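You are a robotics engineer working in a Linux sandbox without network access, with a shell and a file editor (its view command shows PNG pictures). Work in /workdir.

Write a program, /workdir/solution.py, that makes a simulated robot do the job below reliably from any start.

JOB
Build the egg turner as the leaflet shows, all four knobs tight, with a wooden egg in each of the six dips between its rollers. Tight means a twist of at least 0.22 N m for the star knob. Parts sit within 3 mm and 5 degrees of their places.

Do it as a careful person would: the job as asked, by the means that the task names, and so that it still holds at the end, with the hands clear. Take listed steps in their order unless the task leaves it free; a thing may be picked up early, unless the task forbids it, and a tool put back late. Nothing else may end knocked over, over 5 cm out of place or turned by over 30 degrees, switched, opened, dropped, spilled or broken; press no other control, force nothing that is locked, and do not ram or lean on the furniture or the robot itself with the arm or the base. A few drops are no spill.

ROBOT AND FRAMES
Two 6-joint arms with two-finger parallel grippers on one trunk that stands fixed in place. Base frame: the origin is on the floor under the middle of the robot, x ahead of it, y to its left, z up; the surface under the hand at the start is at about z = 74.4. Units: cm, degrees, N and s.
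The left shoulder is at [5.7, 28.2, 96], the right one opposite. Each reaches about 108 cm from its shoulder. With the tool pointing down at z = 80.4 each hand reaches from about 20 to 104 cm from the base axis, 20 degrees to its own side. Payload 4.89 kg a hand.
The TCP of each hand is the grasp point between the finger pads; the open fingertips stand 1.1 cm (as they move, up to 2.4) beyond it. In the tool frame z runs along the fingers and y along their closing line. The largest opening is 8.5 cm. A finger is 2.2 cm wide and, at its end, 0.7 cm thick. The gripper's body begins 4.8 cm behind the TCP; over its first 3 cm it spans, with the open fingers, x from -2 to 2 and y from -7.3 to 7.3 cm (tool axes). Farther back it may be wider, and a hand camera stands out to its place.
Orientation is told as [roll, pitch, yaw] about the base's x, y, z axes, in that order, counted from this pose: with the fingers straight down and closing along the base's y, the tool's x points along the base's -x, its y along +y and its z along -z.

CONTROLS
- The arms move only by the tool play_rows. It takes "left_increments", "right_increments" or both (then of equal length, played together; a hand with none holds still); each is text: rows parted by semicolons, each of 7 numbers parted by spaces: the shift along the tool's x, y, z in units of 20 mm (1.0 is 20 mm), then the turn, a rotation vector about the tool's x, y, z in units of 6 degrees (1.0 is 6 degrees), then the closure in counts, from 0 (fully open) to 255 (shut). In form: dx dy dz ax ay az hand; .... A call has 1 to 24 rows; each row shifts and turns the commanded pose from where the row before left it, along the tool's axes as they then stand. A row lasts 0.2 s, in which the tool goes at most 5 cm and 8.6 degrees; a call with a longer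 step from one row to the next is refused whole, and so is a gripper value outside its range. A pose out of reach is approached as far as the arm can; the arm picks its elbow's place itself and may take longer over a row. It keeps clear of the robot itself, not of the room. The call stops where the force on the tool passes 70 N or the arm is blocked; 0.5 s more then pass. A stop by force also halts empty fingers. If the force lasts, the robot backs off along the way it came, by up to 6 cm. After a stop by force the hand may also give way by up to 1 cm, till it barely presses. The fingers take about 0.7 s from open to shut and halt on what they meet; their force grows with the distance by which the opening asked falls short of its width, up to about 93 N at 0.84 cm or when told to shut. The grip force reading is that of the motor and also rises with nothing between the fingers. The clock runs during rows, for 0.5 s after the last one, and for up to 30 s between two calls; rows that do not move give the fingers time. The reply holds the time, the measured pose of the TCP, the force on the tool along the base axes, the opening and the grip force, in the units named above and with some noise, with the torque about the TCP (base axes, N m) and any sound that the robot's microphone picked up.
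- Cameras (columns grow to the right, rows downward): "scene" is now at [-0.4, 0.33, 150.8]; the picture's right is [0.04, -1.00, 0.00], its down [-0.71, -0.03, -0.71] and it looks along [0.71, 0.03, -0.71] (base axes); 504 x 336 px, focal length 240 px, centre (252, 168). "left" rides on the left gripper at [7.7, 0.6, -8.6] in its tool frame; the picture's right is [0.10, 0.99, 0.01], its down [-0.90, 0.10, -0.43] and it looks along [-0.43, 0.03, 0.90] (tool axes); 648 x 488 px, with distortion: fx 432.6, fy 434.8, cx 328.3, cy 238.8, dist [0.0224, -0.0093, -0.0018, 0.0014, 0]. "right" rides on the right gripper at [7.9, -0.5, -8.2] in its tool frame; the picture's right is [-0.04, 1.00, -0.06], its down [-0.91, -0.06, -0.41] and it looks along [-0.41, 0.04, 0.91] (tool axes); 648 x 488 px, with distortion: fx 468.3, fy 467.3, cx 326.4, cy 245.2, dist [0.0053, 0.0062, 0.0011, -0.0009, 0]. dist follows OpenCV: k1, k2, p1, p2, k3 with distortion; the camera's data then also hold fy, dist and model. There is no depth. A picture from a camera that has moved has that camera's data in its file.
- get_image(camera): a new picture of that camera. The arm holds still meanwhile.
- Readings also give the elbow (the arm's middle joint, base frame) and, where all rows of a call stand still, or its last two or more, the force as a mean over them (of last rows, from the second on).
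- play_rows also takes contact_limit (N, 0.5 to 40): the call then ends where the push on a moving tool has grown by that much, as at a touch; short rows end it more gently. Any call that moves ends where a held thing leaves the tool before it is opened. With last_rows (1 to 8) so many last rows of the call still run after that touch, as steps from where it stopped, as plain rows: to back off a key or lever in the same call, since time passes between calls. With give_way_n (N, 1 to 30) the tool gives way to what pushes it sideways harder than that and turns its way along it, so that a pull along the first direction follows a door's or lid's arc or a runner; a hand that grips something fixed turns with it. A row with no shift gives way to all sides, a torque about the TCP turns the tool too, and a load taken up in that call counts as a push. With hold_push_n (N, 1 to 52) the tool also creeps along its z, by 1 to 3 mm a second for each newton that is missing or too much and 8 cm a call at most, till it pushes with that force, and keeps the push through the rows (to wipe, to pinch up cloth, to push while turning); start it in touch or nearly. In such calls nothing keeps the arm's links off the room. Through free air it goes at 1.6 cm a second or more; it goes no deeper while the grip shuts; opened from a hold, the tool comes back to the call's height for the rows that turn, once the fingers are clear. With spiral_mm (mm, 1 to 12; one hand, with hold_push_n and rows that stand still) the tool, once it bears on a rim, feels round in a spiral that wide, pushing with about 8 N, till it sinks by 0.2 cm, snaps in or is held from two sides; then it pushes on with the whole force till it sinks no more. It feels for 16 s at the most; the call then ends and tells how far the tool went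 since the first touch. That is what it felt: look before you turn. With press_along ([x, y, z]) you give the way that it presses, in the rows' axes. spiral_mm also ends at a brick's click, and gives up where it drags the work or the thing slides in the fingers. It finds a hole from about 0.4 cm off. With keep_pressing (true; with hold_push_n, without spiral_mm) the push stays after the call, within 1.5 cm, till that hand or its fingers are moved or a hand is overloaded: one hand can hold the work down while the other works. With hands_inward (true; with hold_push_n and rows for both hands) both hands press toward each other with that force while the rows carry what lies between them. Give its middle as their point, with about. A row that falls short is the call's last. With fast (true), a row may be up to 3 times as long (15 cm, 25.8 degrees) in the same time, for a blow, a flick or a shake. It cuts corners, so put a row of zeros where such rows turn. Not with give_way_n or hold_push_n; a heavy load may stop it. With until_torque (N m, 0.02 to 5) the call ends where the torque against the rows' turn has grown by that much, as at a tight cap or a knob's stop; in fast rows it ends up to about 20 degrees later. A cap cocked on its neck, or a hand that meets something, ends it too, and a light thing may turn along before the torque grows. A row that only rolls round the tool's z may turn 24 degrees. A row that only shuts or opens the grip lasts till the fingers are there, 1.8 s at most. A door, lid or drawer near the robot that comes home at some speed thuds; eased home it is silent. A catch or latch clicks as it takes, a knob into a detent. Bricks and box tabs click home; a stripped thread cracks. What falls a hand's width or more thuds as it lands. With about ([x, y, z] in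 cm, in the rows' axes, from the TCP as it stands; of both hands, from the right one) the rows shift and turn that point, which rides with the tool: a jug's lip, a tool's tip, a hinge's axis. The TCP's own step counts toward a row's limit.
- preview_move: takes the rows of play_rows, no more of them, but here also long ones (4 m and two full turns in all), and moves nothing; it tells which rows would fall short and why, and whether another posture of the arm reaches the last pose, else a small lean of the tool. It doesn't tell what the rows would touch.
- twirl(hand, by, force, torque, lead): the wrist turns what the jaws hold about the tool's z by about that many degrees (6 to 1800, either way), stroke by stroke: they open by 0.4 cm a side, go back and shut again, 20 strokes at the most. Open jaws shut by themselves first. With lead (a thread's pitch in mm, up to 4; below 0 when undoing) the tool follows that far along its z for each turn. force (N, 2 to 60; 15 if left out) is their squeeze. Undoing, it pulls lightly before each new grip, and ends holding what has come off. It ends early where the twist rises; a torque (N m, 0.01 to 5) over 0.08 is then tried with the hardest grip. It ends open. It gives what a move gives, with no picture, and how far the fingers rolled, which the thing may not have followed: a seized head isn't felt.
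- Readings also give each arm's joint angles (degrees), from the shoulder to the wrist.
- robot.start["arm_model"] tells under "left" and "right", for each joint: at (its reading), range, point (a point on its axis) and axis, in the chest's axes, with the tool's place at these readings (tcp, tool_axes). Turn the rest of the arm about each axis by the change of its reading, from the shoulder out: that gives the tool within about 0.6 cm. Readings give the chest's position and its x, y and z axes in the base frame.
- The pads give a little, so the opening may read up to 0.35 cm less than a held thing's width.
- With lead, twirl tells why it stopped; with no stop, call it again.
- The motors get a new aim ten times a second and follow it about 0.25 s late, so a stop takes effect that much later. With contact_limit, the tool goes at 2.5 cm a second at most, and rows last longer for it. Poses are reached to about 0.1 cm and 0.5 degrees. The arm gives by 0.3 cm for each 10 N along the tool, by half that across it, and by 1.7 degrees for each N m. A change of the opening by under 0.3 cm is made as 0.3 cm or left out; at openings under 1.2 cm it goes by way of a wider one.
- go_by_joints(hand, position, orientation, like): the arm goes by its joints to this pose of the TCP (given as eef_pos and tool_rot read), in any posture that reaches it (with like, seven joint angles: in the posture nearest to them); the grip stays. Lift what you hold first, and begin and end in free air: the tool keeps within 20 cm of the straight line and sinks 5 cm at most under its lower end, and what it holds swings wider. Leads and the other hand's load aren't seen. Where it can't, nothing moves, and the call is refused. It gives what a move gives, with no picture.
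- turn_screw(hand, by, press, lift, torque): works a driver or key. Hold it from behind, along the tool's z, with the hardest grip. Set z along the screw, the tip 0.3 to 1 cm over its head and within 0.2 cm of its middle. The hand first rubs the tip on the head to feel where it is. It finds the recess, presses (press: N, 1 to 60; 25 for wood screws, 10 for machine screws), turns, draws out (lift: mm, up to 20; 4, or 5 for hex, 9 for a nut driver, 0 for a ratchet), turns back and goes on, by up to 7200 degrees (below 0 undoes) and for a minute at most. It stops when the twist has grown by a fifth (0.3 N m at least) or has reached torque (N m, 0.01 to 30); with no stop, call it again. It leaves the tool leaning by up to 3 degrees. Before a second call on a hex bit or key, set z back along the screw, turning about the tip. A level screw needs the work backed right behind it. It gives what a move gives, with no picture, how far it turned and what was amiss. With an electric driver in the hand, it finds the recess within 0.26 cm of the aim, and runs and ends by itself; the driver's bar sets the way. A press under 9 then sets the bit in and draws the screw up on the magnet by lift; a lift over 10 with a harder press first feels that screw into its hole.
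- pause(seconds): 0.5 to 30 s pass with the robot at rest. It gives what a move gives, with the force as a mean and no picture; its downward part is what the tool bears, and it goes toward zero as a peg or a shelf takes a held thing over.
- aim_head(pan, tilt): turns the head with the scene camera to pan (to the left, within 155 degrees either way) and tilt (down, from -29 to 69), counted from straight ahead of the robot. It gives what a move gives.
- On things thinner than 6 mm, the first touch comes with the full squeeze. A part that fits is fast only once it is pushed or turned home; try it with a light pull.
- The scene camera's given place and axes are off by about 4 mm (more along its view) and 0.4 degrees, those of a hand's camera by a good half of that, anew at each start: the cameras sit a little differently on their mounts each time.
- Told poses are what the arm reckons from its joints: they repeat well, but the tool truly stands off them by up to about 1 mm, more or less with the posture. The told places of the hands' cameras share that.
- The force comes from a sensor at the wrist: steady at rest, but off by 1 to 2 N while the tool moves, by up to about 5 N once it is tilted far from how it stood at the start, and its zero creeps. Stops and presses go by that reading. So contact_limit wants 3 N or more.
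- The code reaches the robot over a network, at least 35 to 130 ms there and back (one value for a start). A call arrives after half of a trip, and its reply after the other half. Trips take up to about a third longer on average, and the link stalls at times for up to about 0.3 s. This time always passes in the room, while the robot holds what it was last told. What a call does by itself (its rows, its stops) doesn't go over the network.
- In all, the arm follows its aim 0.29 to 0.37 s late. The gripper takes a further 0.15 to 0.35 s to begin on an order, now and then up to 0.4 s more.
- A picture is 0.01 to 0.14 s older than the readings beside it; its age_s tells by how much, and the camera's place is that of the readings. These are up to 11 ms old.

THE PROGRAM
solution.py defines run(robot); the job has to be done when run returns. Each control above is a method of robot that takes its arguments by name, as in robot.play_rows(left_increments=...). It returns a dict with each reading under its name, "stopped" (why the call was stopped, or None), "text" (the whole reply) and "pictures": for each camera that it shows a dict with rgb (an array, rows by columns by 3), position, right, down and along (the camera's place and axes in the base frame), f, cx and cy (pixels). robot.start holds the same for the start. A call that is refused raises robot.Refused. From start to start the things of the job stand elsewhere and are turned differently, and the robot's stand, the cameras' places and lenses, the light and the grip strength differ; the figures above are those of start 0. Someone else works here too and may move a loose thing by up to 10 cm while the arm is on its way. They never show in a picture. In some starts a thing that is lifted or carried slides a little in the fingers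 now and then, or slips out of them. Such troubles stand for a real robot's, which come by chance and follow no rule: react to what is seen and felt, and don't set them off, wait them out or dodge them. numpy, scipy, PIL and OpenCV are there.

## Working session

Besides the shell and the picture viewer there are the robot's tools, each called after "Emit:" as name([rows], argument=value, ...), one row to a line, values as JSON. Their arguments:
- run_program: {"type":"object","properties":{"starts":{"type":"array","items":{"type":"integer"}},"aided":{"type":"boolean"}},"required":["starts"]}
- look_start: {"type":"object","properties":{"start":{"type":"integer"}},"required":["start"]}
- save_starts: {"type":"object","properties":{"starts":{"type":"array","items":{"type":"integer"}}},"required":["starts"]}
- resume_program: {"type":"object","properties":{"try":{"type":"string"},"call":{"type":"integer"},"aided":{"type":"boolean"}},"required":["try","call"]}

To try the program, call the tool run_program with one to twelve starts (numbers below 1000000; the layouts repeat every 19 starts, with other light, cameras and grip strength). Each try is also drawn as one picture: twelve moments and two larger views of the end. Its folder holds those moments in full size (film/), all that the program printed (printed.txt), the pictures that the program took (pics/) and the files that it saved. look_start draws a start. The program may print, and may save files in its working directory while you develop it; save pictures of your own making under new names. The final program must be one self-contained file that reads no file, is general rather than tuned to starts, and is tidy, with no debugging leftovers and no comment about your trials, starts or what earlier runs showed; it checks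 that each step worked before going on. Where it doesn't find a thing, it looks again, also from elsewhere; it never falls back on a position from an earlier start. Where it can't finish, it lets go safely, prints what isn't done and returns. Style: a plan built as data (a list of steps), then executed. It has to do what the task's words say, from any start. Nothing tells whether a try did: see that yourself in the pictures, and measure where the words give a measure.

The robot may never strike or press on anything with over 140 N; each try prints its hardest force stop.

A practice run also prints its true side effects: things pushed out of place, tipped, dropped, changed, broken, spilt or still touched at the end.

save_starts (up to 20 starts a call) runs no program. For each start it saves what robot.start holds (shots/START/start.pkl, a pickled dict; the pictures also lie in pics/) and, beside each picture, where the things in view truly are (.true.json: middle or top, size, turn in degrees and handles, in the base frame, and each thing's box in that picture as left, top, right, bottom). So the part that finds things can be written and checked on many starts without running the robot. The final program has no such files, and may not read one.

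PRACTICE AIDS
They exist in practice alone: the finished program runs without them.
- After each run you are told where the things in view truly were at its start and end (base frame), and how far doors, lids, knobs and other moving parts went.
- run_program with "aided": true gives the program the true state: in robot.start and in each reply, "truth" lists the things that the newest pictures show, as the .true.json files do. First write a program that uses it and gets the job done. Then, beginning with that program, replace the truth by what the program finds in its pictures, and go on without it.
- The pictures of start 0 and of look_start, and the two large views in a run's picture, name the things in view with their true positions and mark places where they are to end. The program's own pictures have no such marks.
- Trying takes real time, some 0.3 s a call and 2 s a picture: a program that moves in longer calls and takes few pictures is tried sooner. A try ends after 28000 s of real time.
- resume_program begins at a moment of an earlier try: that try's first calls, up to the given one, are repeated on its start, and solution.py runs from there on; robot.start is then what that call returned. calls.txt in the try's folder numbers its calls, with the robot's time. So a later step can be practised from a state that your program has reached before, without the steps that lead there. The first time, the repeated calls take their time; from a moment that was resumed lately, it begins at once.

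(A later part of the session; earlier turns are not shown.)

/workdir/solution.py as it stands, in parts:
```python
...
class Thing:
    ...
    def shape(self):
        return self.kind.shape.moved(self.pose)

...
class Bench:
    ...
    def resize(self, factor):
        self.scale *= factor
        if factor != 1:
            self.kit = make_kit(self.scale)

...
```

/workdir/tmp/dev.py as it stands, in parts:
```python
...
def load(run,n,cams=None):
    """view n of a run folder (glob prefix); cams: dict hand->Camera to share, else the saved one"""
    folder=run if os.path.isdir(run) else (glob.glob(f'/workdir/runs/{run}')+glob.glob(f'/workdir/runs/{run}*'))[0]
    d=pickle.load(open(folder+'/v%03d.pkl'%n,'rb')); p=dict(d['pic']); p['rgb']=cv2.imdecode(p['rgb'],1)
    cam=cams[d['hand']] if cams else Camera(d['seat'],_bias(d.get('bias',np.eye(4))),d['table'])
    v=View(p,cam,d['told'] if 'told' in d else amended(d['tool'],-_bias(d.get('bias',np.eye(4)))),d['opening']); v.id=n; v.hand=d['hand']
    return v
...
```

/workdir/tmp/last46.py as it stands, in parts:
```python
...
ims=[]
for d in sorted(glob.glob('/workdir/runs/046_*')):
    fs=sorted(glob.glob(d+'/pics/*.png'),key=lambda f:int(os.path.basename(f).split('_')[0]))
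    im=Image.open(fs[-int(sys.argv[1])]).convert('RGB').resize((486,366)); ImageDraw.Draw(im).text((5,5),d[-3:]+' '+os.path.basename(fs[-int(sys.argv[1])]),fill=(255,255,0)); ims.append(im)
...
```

View /workdir/tmp/a.png

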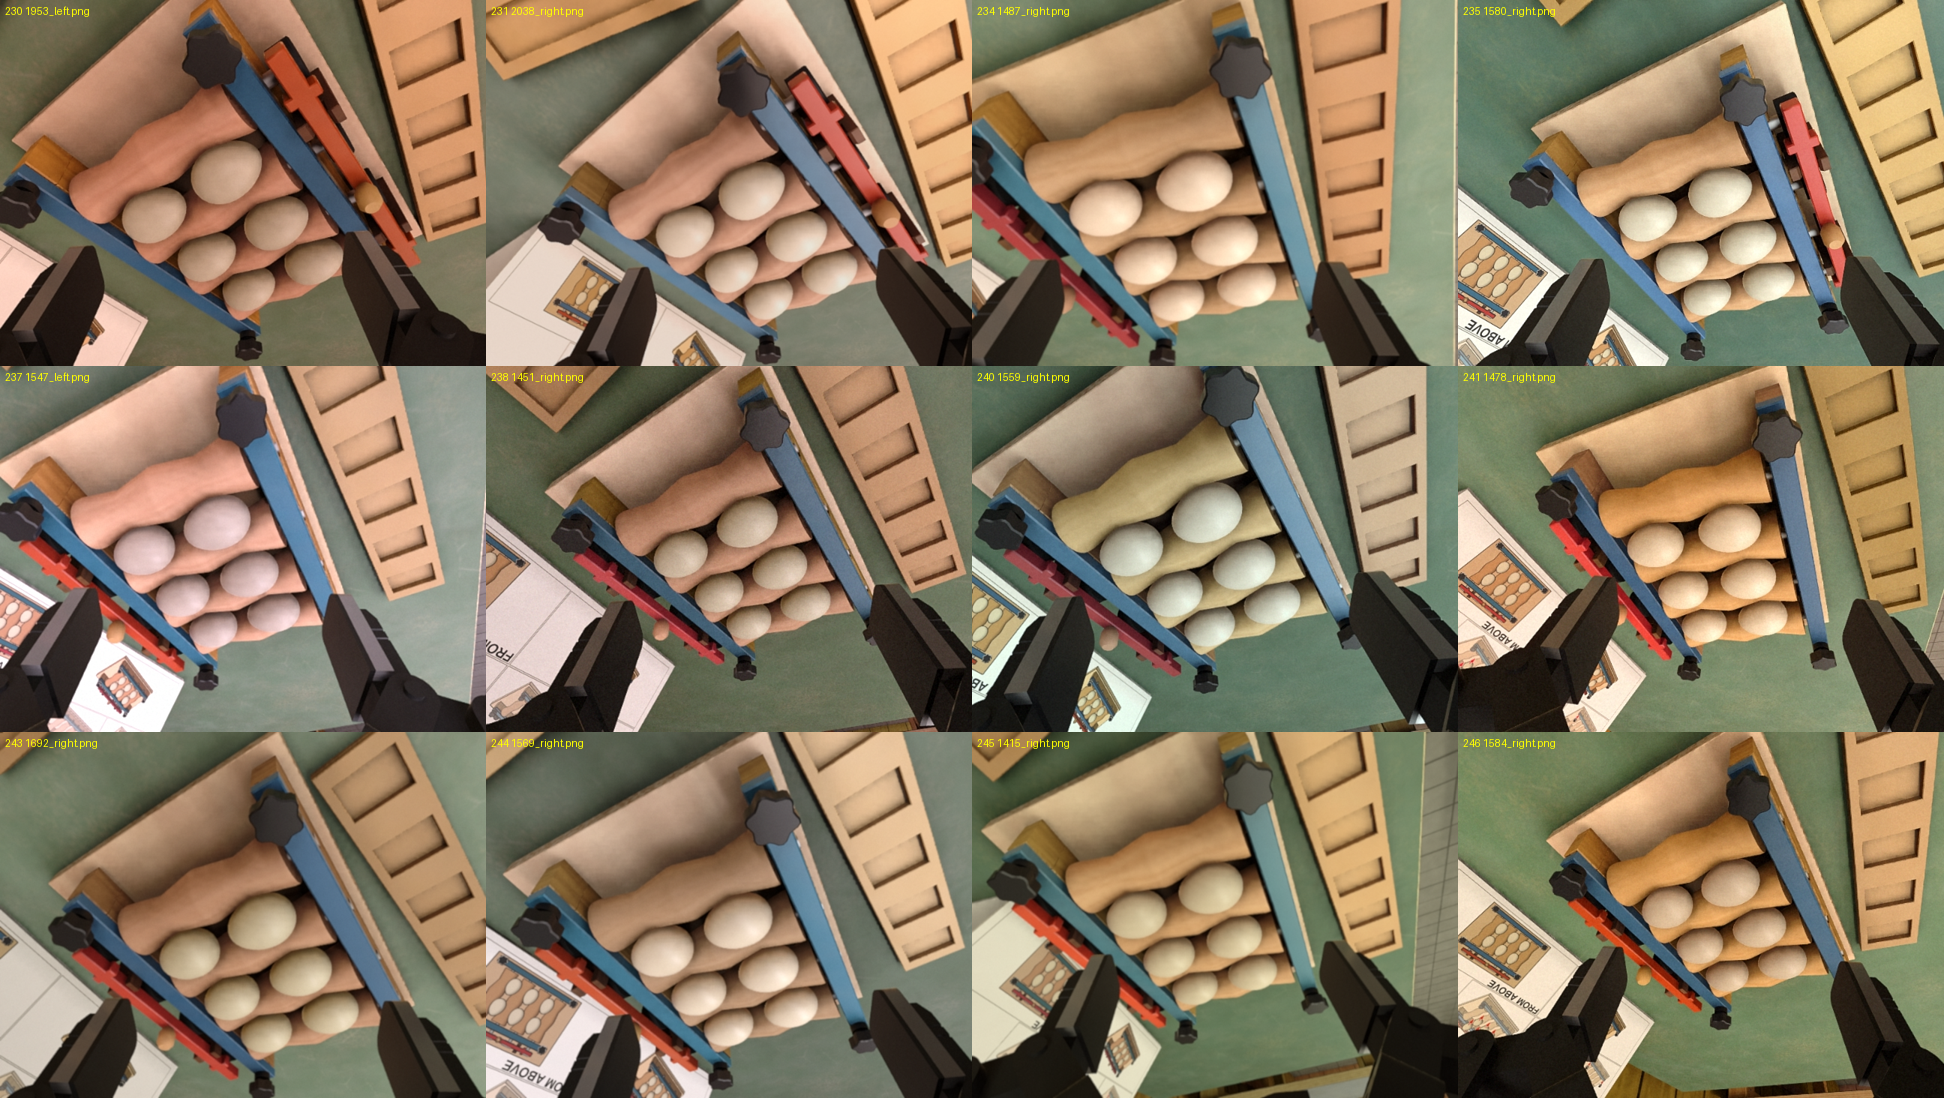

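```bash
cd /workdir && sed -n 690,800p solution.py; cat drift.sh; sed -n 1,200p tmp/hook.py
```

```text
        self.link.call("pause", seconds=0.5)
        picture = self.link.robot.get_image(camera=self.name)["pictures"][self.name]
        return View(picture, self.camera, self.told, self.opening)


# ---------------------------------------------------------------- the kit, at scale 1

# In the board's frame the origin is under its middle, x runs along the rails and y toward the posts.
BOARD_TOP, RAIL_TOP, STRIP_TOP, STUD_TOP, POST_TOP = 1.8, 5.4, 6.5, 7.3, 7.45
STUD_X, PLAIN_ROW, POST_ROW, BAR_ROW = 13.5, -9.7, 6.9, 9.4
NOTCHES = (-9.3, -3.1, 3.1, 9.3)
AXLE_HEIGHT, ROLLER_ROW, WAIST, WHEEL = 4.7, -1.4, 3.5, 10.8
BELLY = -0.26  # where an egg is widest, counted from its middle toward its point


def board_shape():
    shape = prism(oblong(16, 11.4), 0, BOARD_TOP, PALE, crease=True, top_only=True)
    shape += block(-16, 16, -11.4, 11.4, 0, BOARD_TOP)
    for x, y in itertools.product((-STUD_X, STUD_X), (PLAIN_ROW, POST_ROW)):
        shape += lathe([(BOARD_TOP, 0.297), (STUD_TOP, 0.297)], PLAIN).moved(shift(x, y))
    fork = [(1.38, BOARD_TOP), (1.38, POST_TOP), (0.9, POST_TOP), (0.7, POST_TOP - 0.25), (0.7, 6.0)]
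    post = prism(fork + [(-x, z) for x, z in fork[::-1]], -0.58, 0.58, PLAIN)
    for x0, x1, top in ((-1.38, 1.38, 6.0), (-1.38, -0.7, POST_TOP), (0.7, 1.38, POST_TOP)):
        post += block(x0, x1, BOARD_TOP, top, -0.58, 0.58)
    for x in (-6.2, 6.2):
        shape += post.moved(shift(x, BAR_ROW) @ turn(90, 0, 90))
    return shape


def rail_shape():
    notch = [(0.78, 3.58), (0.58, 3.33), (0.58, 2.4), (-0.58, 2.4), (-0.58, 3.33), (-0.78, 3.58)]
    outline = [(-14.8, 3.58), (-14.8, 0.04), (14.8, 0.04), (14.8, 3.58)]
    outline += [(at + x, z) for at in NOTCHES[::-1] for x, z in notch]
    shape = prism(outline, -0.895, 0.895, WOOD).moved(turn(roll=90)) + block(-14.8, 14.8, -0.9, 0.9, 0, 2.4)
    for x0, x1 in zip((-15.45, *NOTCHES), (*NOTCHES, 15.45)):
        shape += block(x0 + 0.65, x1 - 0.65, -0.9, 0.9, 0, 3.52)
    return sum((rim(x, 3.5, 0.372, BORE) for x in (-STUD_X, STUD_X)), shape)


def strip_shape():
    half = (block(-14.77, 14.77, 0.42, 0.86, 0.05, 1.0) + block(STUD_X + 0.42, 14.77, -0.86, 0.86, 0.05, 1.0)
            + rim(STUD_X, 1.1, 0.478, PLAIN) + rim(STUD_X, 0.98, 0.383, PLAIN)
            + rim(STUD_X, 0.085, 0.383, PLAIN, upper=False))
    return (prism(oblong(14.81, 0.897), 0.05, 1.07, BLUE) + block(0.42 - STUD_X, STUD_X - 0.42, -0.86, 0.86, 0.05, 1.0)
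            + half + half.moved(turn(yaw=180)))


def bar_shape():
    quarter = [(8.05, -0.585), (8.05, -1.08), (8.8, -1.08), (8.8, -0.585), (11.49, -0.585)]
    half = [(-x, y) for x, y in quarter[::-1]] + quarter
    return (prism(half + [(-x, -y) for x, y in half], 0.04, 1.17, RED)
            + block(-11.49, 11.49, -0.585, 0.585, 0.04, 1.17)
            + block(8.05, 8.8, -1.08, 1.08, 0.04, 1.17) + block(-8.8, -8.05, -1.08, 1.08, 0.04, 1.17)
            + lathe([(1.2, 0.6), (1.8, 0.8), (2.5, 0.82), (3.1, 0.62)], PLAIN))


def roller_shape():
    body = [(-7, 2.22), (-WAIST, 1.63), (0, 2.22), (WAIST, 1.63), (7, 2.22)]
    return (lathe([(-9.2, 0.49), (-7, 0.49)], PLAIN) + lathe(body, PLAIN) + lathe([(7, 0.49), (10, 0.49)], PLAIN)
            + lathe([(10, 1.59), (11.56, 1.59)], BLACK)).moved(turn(pitch=90))


def knob_shape():
    star = ring(36) * np.tile([1.508, 1.408, 1.268, 1.228, 1.268, 1.408], 6)[:, None]
    return (prism(star, 1.25, 2.3, BLACK) + lathe([(1.25, 1.27), (2.3, 1.27)], BLACK).bulk()
            + lathe([(0, 0.9), (0.7, 0.9)], BLACK) + lathe([(0.7, 0.7), (1.25, 0.7)], BLACK).bulk())


def egg_shape():
    angles = np.radians(np.linspace(-80, 80, 21))
    profile = zip(2.66 * np.sin(angles), 1.995 * np.cos(angles) * (1 - 0.1 * np.sin(angles)))
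    return lathe(list(profile), PLAIN).moved(turn(pitch=90))


def egg_turn(roll=0.0, pitch=0.0, yaw=0.0):
    return shift(BELLY) @ turn(roll, pitch, yaw) @ shift(-BELLY)


def slab_shape(x, y, height):
    return prism(oblong(x, y), 0, height, WOOD) + block(-x, x, -y, y, 0, height)


def patch(tone, height, outline, margin, weight=1.0):
    """A tone that fills an outline but not the margin round it."""
    outline = np.array(outline, float)
    middle = outline.mean(0)
    growth = 1 + margin / np.abs(outline - middle).max(0)
    share = 1 / (growth.prod() - 1)
    return [(tone, height, weight * (1 + share), outline),
            (tone, height, -weight * (1 + share), middle + (outline - middle) * growth)]


@dataclass(eq=False)
class Kind:
    """A kind of thing. Its x axis is its long one."""
    name: str
    number: int          # how many the kit has
    shape: Shape
    rest: float          # the height of its origin over the table
    patches: list        # its colours seen from above: tone, height, weight, outline
    yaws: range          # the turns at which to look for these
    room: tuple          # how far apart two finds have to be, along and across
    tries: list          # the poses, counted from a find, at which to begin a fit
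    slack: tuple         # how unsure its pose is before a fit
    falls: list = ()     # the poses, counted from its usual one, in which a fall may leave it
    play: float = 0.0    # how far it can slide lengthwise in its seat
    proud: float = 0.0   # how far over its seat it may stand before it is screwed down
    ways: list = (turn(),)                    # the turns at which to look for it in its seat
    held: tuple = (0.1, 0.02, 0.02, 0, 0, 0)  # how unsure its pose in the fingers is

    @property
#!/bin/bash
for d in /workdir/runs/$1*; do echo "== $(basename $d)"; awk '/CHECKPOINT/{if(s!="" && on) print c, s; s=""; c=$1" "$5" "$6; if($6=="strip") on=1} /seat roller/{x=$0; sub(/.*</,"",x); split(x,a," "); s=s" "a[1]}' $d/printed.txt | sed 's/0\././g; s/mount/m/; s/tighten/T/; s/nudge/N/; s/^c[0-9]* //' | paste -sd'|' | cut -c1-900; done

# ---- development only
import pickle as _pk, time as _tm, traceback as _tb, base64 as _b64, zlib as _zl
_loud=False; _truth=[]; _n=[0]; _calls=[0]; _job=[None]; Thing.score=0
def _fmt(a):
    if isinstance(a,np.ndarray) and a.shape==(4,4): return '<%.2f %.2f %.2f | %.2f %.2f %.2f>'%(*place_of(a),*Rotation.from_matrix(a[:3,:3]).as_euler('xyz',degrees=True))
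    if isinstance(a,(float,np.floating)): return '%.2f'%a
    if isinstance(a,(list,tuple,np.ndarray)): return '['+' '.join(map(_fmt,a))+']'
    return str(a)
def note(*a): print('c%d v%d'%(_calls[0],_n[0]-1),*map(_fmt,a))
def _state(job):
    b=job.bench
    def hold(h): return h and dict(kind=h.kind.name,grip=h.grip.__dict__,tool=h.tool,width=h.width,origin=h.origin)
    return dict(scale=b.scale,board=b.board,loose=[(t.kind.name,t.pose,t.fallen) for t in b.loose],seated={k:(t.kind.name,t.pose) for k,t in b.seated.items()},
        first=b.first,arms={a.name:(a.camera.seat,a.camera.table,a.aim,a.asked,hold(a.hold),a.pose) for a in job.arms},calls=_calls[0],n=_n[0],finished=job.finished,drawn=job.drawn,bias={a.name:a.camera.bias for a in job.arms})
def _bias(b): return b if b.shape==(6,) else np.r_[b[:3,3],0,0,0]
def _restore(job,s):
    b=job.bench; b.resize(s['scale']); b.board=s['board']; b.loose=[Thing(b.kit[k],*p) for k,*p in s['loose']]
    b.seated={q:Thing(b.kit[k],p) for q,(k,p) in s['seated'].items()}; b.first=s.get('first',s['board']); job.finished=s.get('finished',set()); job.drawn=s.get('drawn',bool(s['seated']))
    for k in ('bare','inland'):
        if s.get(k) is not None: setattr(b,k,s[k].astype(np.float32)/20)
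    A=s['arms'] if isinstance(s['arms'],dict) else dict(zip(('left','right'),[(*x,None,None) for x in s['arms']]))
    for a in job.arms:
        a.camera.seat,a.camera.table,a.aim,a.asked,h,_=A[a.name]
        a.camera.bias=_bias(s.get('bias',{}).get(a.name,np.eye(4)))
        if h: a.hold=Hold(a,b.kit[h['kind']],Grip(**h['grip']),h['tool'],h['width'],h['origin'])
    _calls[0],_n[0]=s['calls'],s['n']
def _look(self):
    self.link.call('pause',seconds=.5); r=self.link.robot.get_image(camera=self.name); pic=r["pictures"][self.name]; _calls[0]+=1
    _truth[:]=r.get('truth') or []
    v=View(pic,self.camera,self.told,self.opening); v.id=_n[0]; _n[0]+=1
    d=dict(pic); d['rgb']=cv2.imencode('.png',d['rgb'])[1]
    _pk.dump(dict(pic=d,hand=self.name,told=self.told,tool=self.pose,opening=self.opening,seat=self.camera.seat,bias=self.camera.bias,table=self.camera.table,state=_state(_job[0]),truth=list(_truth)),open('v%03d.pkl'%v.id,'wb'))
    return v
Arm.look=_look
_call=Link.call
class Cap(BaseException): pass
_cap=[2500]
def _counted(self,control,**k):
    if _calls[0]>_cap[0]: raise Cap()
    _calls[0]+=1; r=_call(self,control,**k)
    extra=[l for l in r['text'].split('\n') if 'sound' in l.lower() or 'heard' in l.lower()]
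    if (r['stopped'] and (_loud or 'contact_limit' not in k and 'until_torque' not in k)) or extra: note('REPLY',control,r['stopped'],extra)
    hands=[h for h in ('left','right') if h+'_increments' in k or k.get('hand')==h] or _last[:]
    _last[:]=hands
    with open('log.txt','a') as f:
        for h in hands:
            print('c%d'%_calls[0],'%.1f'%r['clock'],control[:5],h[0],k.get(h+'_increments','').count(';')+1,*['%s=%s'%(a[:5],_fmt(b)) for a,b in k.items() if 'increm' not in a and a!='seconds'],
                  _fmt(r[h+'_eef_pos']),_fmt(r[h+'_tool_rot']),'F',_fmt(r.get(h+'_mean force',r[h+'_ft_force'])),'T',_fmt(r[h+'_ft_torque']),'w',r[h+'_grip_width'],r[h+'_grasp_force'],*['other '+_fmt(a.reading('ft_force')) for a in _job[0].arms if a.pressing and a.name!=h],(r['stopped'] or '')[11:110],file=f)
    return r
_last=['right']
Link.call=_counted
_init=Job.__init__
def _init2(self,robot): _init(self,robot); _job[0]=self
Job.__init__=_init2
_go=Arm.go
def _go2(self,*w,**k):
    _go(self,*w,**k); t=self.within_reach(w[-1])
    if self.asked==0: return
    if np.linalg.norm(place_of(t-self.pose))>.4 or angle_between(t,self.pose)>1.3: note('OFF COURSE',self.name,inv(t)@self.pose,self.posture(t))
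Arm.go=_go2
def checkpoint(text=''):
    s=_state(_job[0]); b=_job[0].bench
    for k in ('bare','inland'):
        if getattr(b,k) is not None: s[k]=np.clip(getattr(b,k)*20,0,255).astype('u1')
    _pk.dump(s,open('ck%d.pkl'%_calls[0],'wb')); note('== CHECKPOINT',text,'clock',_job[0].arms[0].link.reply['clock'],_tm.strftime('%H:%M'))
def _wrap(name):
    f=getattr(Job,name)
    def g(self,*a):
        checkpoint(name+' '+(a[0].kind if a else '')); return f(self,*a)
    setattr(Job,name,g)
    for s in PLAN:
        if s.finish is f: s.finish=g
for _k in ('mount','nudge','tighten','straighten','take_stock','stand_down'): _wrap(_k)
def guarded(f):
    def run(robot):
        try: f(robot)
        except Cap: print('CRASH: call cap')
        except Exception: print('CRASH',_tb.format_exc()[-1200:])
        print(' '*3000)
    return run
```

```bash
cd /workdir && ls shots | head -30; python3 - <<'EOF'
import json,glob
f=sorted(glob.glob('/workdir/shots/0/pics/*.true.json'))
print(f)
d=json.load(open([x for x in f if 'scene' in x][0]))
print(json.dumps(d)[:3500])
EOF
```

```text
0
1
10
1001
1002
1003
1004
1005
1006
102
103
104
105
106
107
11
111
112
12
13
14
15
152
154
155
158
159
16
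160
164
['/workdir/shots/0/pics/000_left.true.json', '/workdir/shots/0/pics/000_right.true.json', '/workdir/shots/0/pics/000_scene.true.json']
{"time_s": 0.0, "things": [{"name": "turner base board", "centre": [85.4, 1.0, 78.0], "size": [31.1, 22.1, 7.2], "yaw": -97.0, "tilt": 0, "foot_top_z": [74.4, 81.6], "box": [220, 128, 292, 175]}, {"name": "notched rail", "centre": [83.2, 50.5, 76.1], "size": [28.7, 1.7, 3.5], "yaw": -17.0, "tilt": 0, "foot_top_z": [74.4, 77.9], "box": [130, 132, 172, 176]}, {"name": "blue keeper strip", "centre": [89.8, 33.1, 74.9], "size": [28.7, 1.7, 1.1], "yaw": 1.0, "tilt": 0, "foot_top_z": [74.4, 75.5], "box": [185, 129, 201, 167]}, {"name": "notched rail", "centre": [77.3, 38.6, 76.1], "size": [28.7, 1.7, 3.5], "yaw": 16.0, "tilt": 0, "foot_top_z": [74.4, 77.9], "box": [172, 139, 178, 188]}, {"name": "blue keeper strip", "centre": [83.9, 26.0, 74.9], "size": [28.7, 1.7, 1.1], "yaw": -6.0, "tilt": 0, "foot_top_z": [74.4, 75.5], "box": [194, 135, 215, 177]}, {"name": "red push bar", "centre": [85.2, 21.0, 76.0], "size": [22.3, 2.1, 3.1], "yaw": -10.0, "tilt": 0, "foot_top_z": [74.4, 77.5], "box": [207, 138, 224, 170]}, {"name": "beech roller", "centre": [80.7, -21.3, 77.1], "size": [4.2, 20.2, 4.2], "yaw": -73.0, "tilt": 0, "foot_top_z": [75.0, 79.2], "box": [296, 143, 319, 175]}, {"name": "beech roller", "centre": [82.6, -27.3, 77.1], "size": [4.2, 20.2, 4.2], "yaw": -73.0, "tilt": 0, "foot_top_z": [75.0, 79.2], "box": [308, 141, 332, 173]}, {"name": "beech roller", "centre": [84.4, -33.2, 77.1], "size": [4.2, 20.2, 4.2], "yaw": -73.0, "tilt": 0, "foot_top_z": [75.0, 79.2], "box": [319, 139, 345, 170]}, {"name": "beech roller", "centre": [86.2, -39.2, 77.1], "size": [4.2, 20.2, 4.2], "yaw": -73.0, "tilt": 0, "foot_top_z": [75.0, 79.2], "box":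 [331, 137, 358, 167]}, {"name": "white wooden egg", "centre": [64.5, 15.0, 76.9], "size": [3.8, 5.1, 3.8], "yaw": 110.0, "tilt": 4, "foot_top_z": [74.8, 78.9], "box": [218, 178, 227, 189]}, {"name": "white wooden egg", "centre": [64.4, 9.1, 76.9], "size": [3.8, 5.1, 3.8], "yaw": 89.0, "tilt": 4, "foot_top_z": [74.8, 78.9], "box": [232, 178, 242, 189]}, {"name": "white wooden egg", "centre": [64.3, 3.1, 76.9], "size": [3.8, 5.1, 3.8], "yaw": -66.0, "tilt": 3, "foot_top_z": [74.8, 78.9], "box": [247, 179, 257, 190]}, {"name": "white wooden egg", "centre": [64.1, -3.0, 76.9], "size": [3.8, 5.1, 3.8], "yaw": -96.0, "tilt": 4, "foot_top_z": [74.8, 78.9], "box": [262, 180, 271, 192]}, {"name": "white wooden egg", "centre": [64.0, -9.0, 76.9], "size": [3.8, 5.1, 3.8], "yaw": 109.0, "tilt": 4, "foot_top_z": [74.8, 78.9], "box": [276, 181, 286, 192]}, {"name": "white wooden egg", "centre": [63.8, -15.0, 76.9], "size": [3.8, 5.1, 3.8], "yaw": -88.0, "tilt": 4, "foot_top_z": [74.8, 78.9], "box": [292, 181, 301, 193]}]}
```

```bash
cd /workdir && ls tmp | tr '\n' ' ' | cut -c1-2500; echo; cat start0/pics/000_scene.json | head -c 1200; echo; ls start0 start0/pics
```

```text
a.png b.png b1.py b2.py b3.py b4.py b5.py c.png cal010.pkl cams0.pkl clean.py cols.py dev.py e1.py e2.py e3.py e4.py e5.py e6.py ed.py end46.py f1.py f2.py fall11_1.pkl fall11_1.png fall1_1.pkl fall1_1.png fall2_1.pkl fall2_1.png fall3_1.pkl fall3_1.png fall5_1.pkl fall5_1.png fall7_1.pkl fall7_1.png hook.py k1.py k2.py last46.py lib0.py loose1.pkl loose10.pkl loose11.pkl loose13.pkl loose14.pkl loose15.pkl loose2.pkl loose3.pkl loose4.pkl loose6.pkl loose8.pkl loose9.pkl m0.png m1.png m2.png m3.png meas.py mm.py mont.py o1 o1.txt o2 o2.txt ortho.py p1.py p2.py p3.py p4.py q.py reach.py s1.py s2.py s3.py s4.py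 s5.py s6.py s7.py seqs.pkl solution_026.py solution_031.py src_v1 src_v10 src_v11 src_v2 src_v3 src_v4 src_v5 src_v6 src_v7 src_v8 src_v9 t1.py t10.py t11.py t12.py t13.py t14.py t15.py t2.py t3.py t4.py t5.py t6.py t7.py t8.py t9.py u1.py u2.py u3.py u4.py u5.py u6.py w1.py w2.py w3.py w4.py w5.py w6.py w7.py x1.py x2.py x3.py x4.py x5.py x6.py y1.py 

{"position": [-0.4, 0.33, 150.8], "right": [0.0404, -0.9992, 0.0], "down": [-0.7079, -0.0287, -0.7057], "along": [0.7051, 0.0285, -0.7085], "f": 239.7, "cx": 252.0, "cy": 168.0, "age_s": 0.052}
start0:
pics

start0/pics:
000_left.json
000_left.png
000_right.json
000_right.png
000_scene.json
000_scene.png
```

View /workdir/start0/pics/000_scene.png

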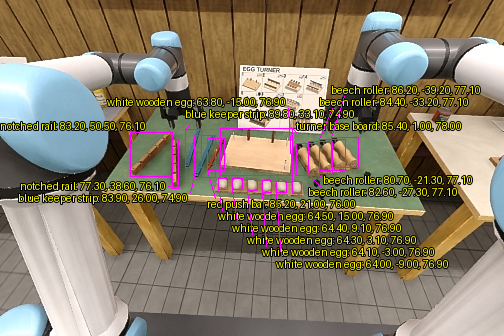

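```bash
cd /workdir && cat > tmp/leaf46.py <<'EOF'
import glob,os,cv2,numpy as np
from multiprocessing import Pool
def best(d):
    sc=[]
    for f in glob.glob(d+'/pics/*.png'):
        if 'scene' in f: continue
        im=cv2.imread(f,cv2.IMREAD_REDUCED_COLOR_4); h=cv2.cvtColor(im,cv2.COLOR_BGR2HSV)
        sc.append((((h[...,1]<40)&(h[...,2]>205)).mean(),f))
    f=max(sc)[1]; im=cv2.imread(f); im=cv2.rotate(im,cv2.ROTATE_180)
    cv2.putText(im,d[-3:],(5,20),0,.7,(0,255,255),2); return cv2.resize(im,(486,366),interpolation=cv2.INTER_AREA)
with Pool(4) as p: ims=p.map(best,sorted(glob.glob('/workdir/runs/046_*')))
cv2.imwrite('/workdir/tmp/a.png',np.vstack([np.hstack(ims[i:i+4]) for i in (0,4,8)]))
ims=[]
for d in sorted(glob.glob('/workdir/runs/046_*')):
    im=cv2.imread(sorted(glob.glob(d+'/film/*.png'))[-1]); H,W=im.shape[:2]
    c=im[int(H*.12):int(H*.62),int(W*.33):int(W*.68)]
    c=cv2.resize(c,(480,456),interpolation=cv2.INTER_CUBIC); cv2.putText(c,d[-3:],(5,20),0,.7,(0,255,255),2); ims.append(c)
cv2.imwrite('/workdir/tmp/b.png',np.vstack([np.hstack(ims[i:i+4]) for i in (0,4,8)]))
EOF
python3 tmp/leaf46.py; cmp solution.py runs/046_start230/solution.py && echo same
```

```text
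same
```

View /workdir/tmp/a.png

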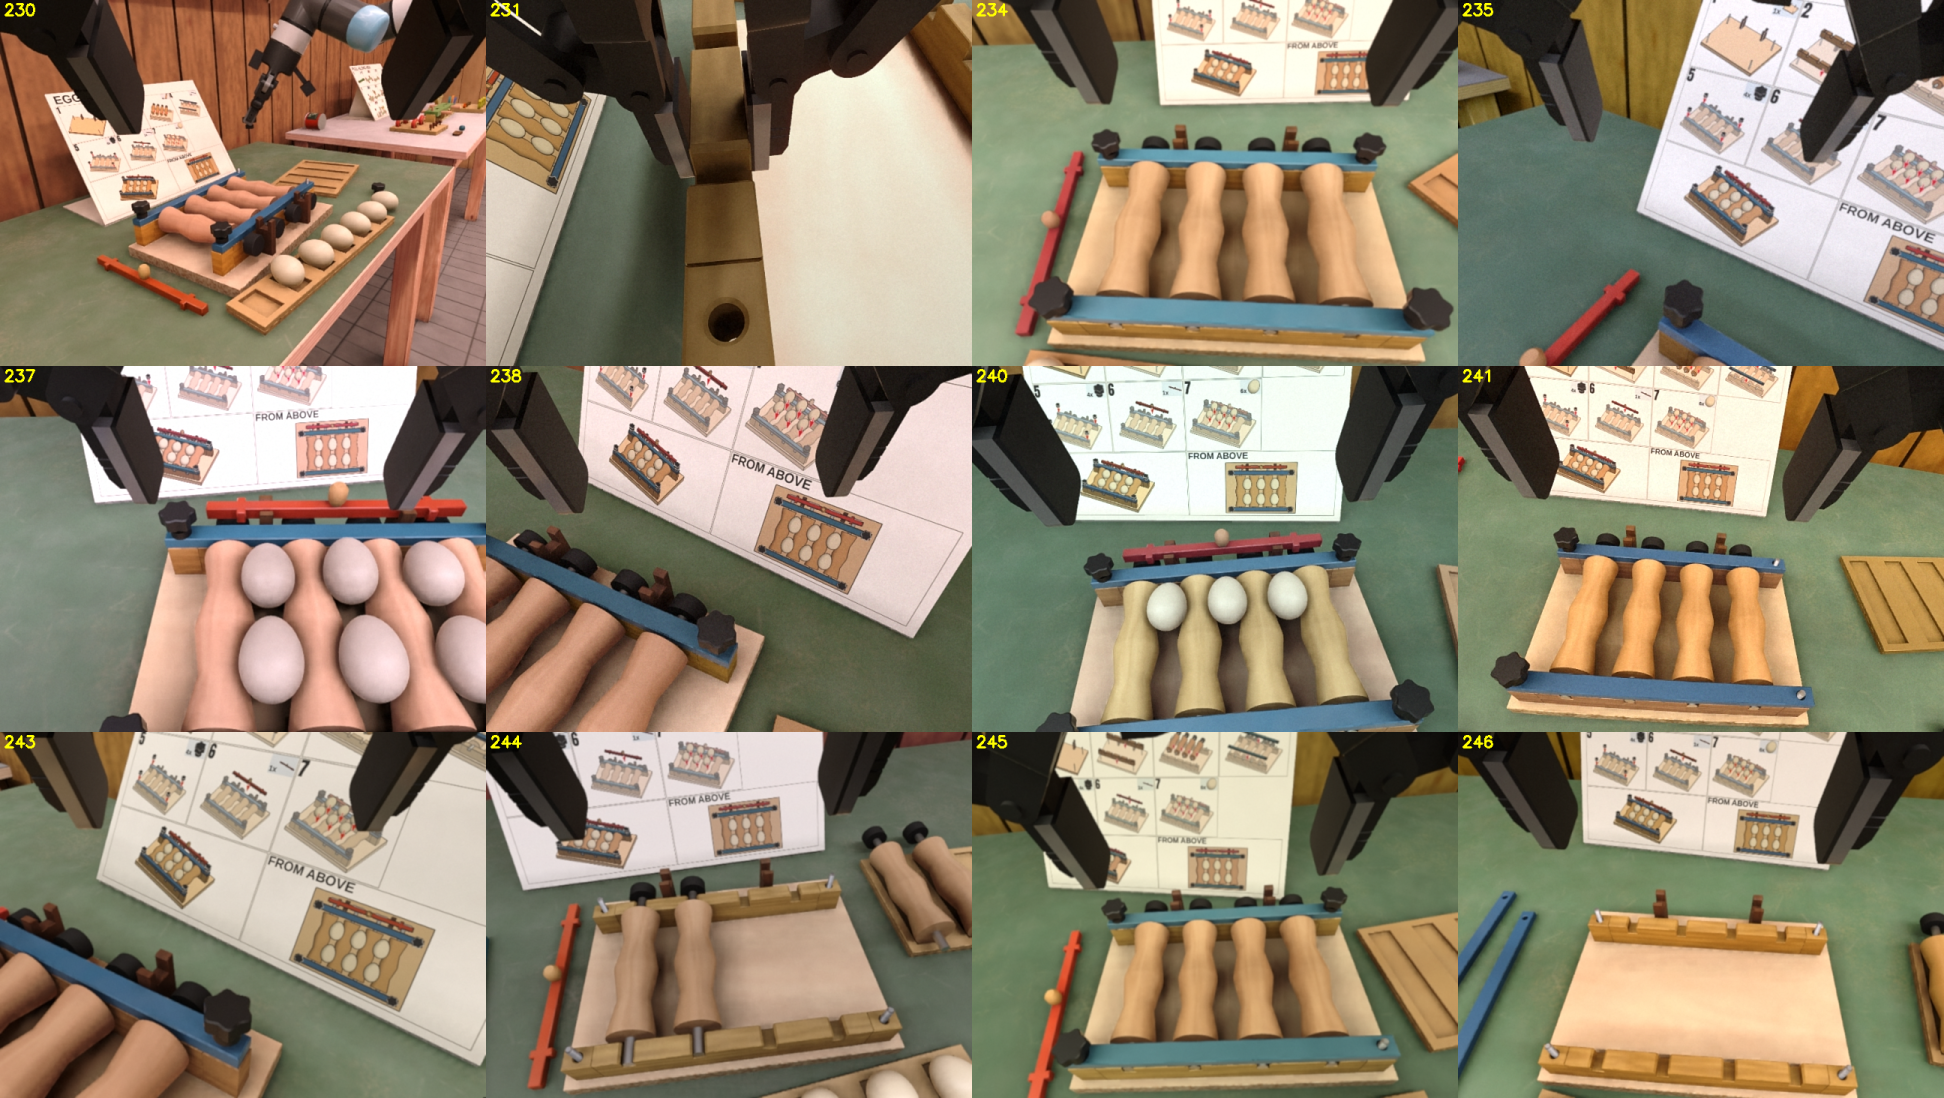

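View /workdir/tmp/b.png

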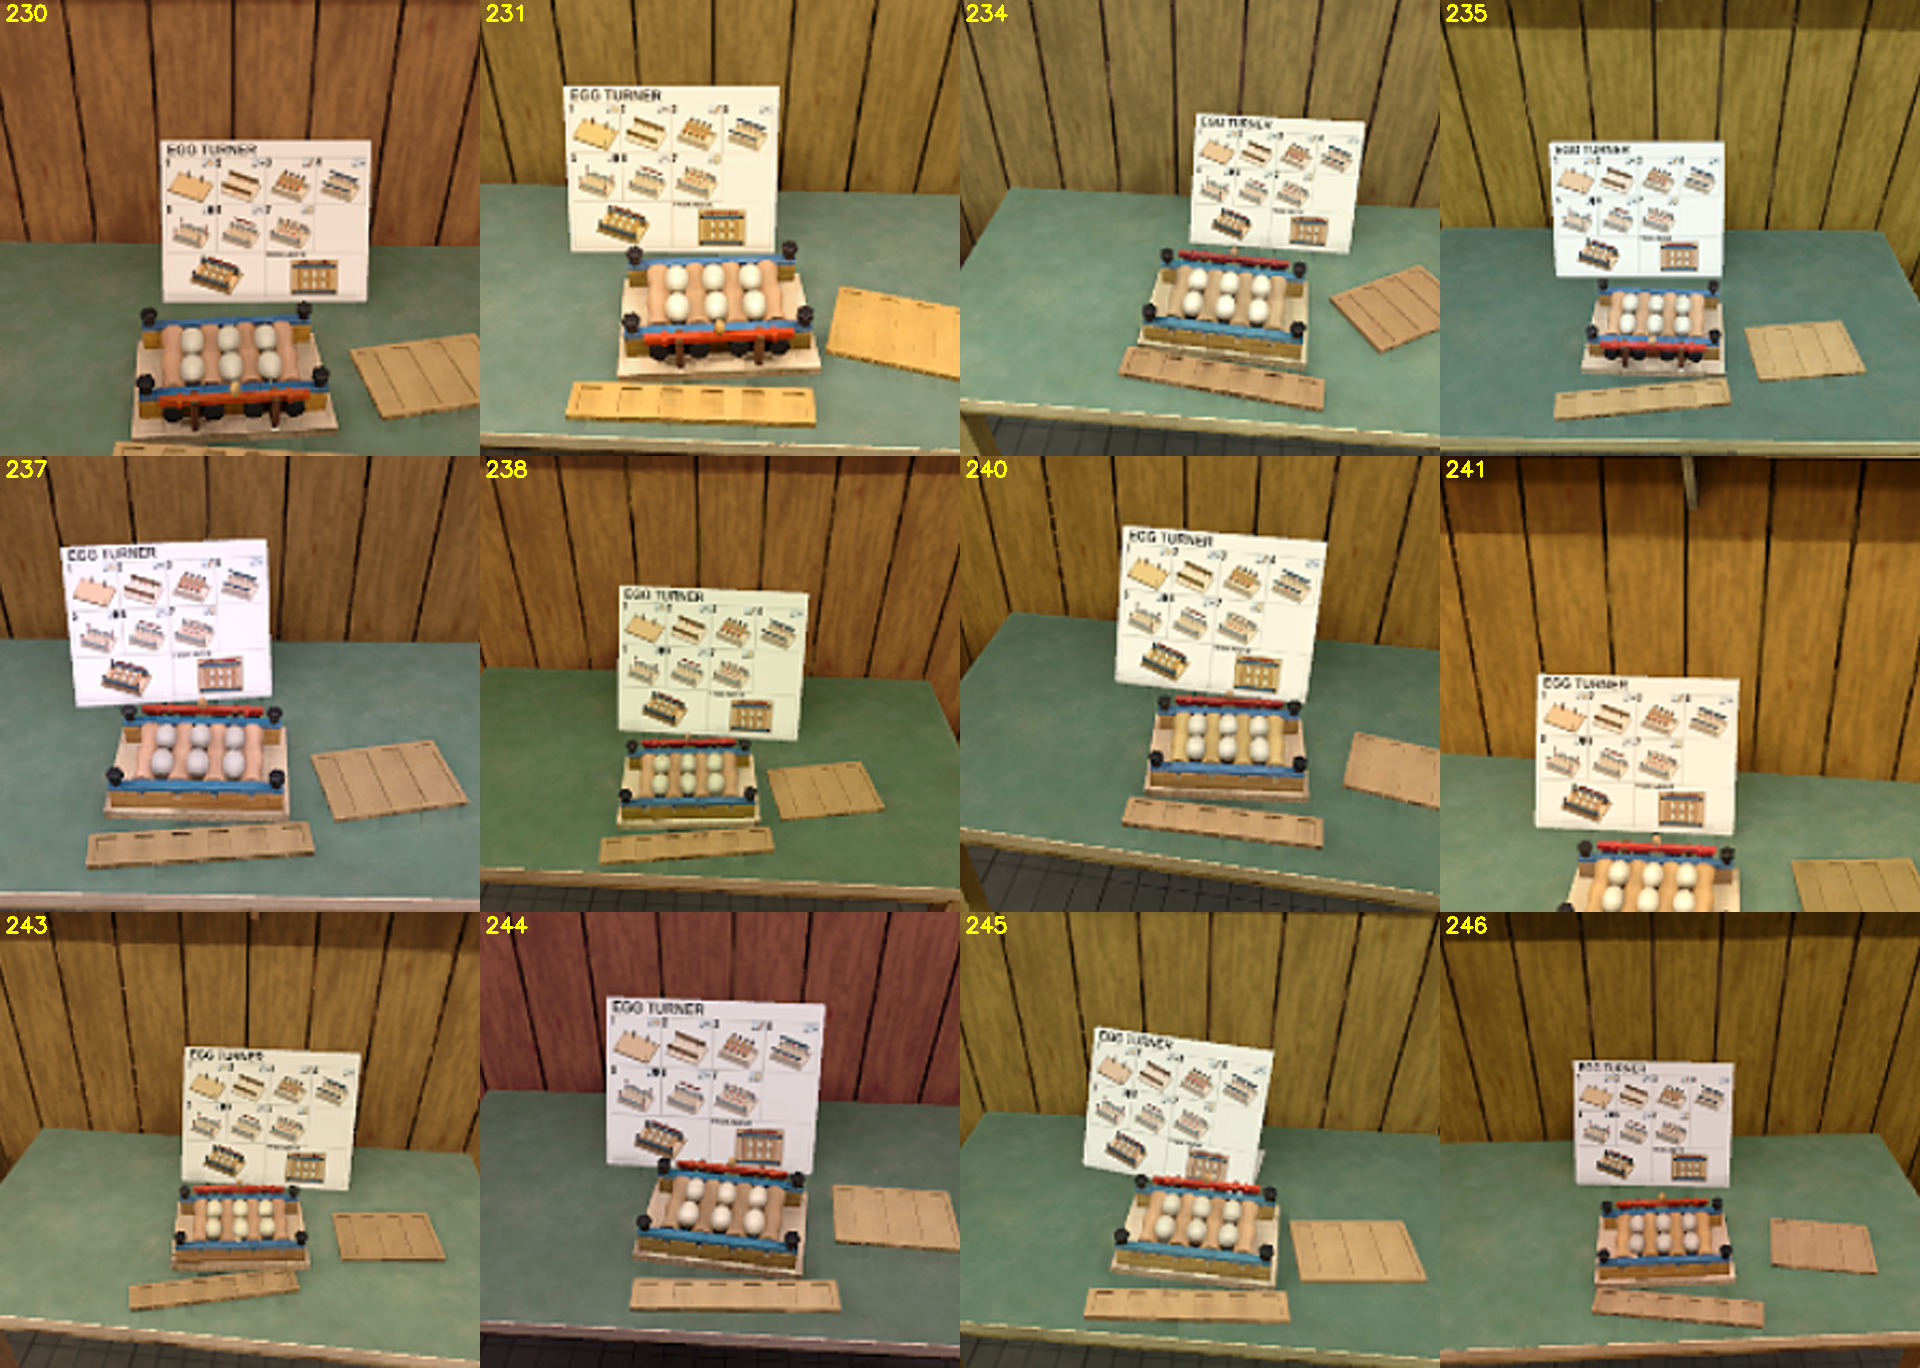

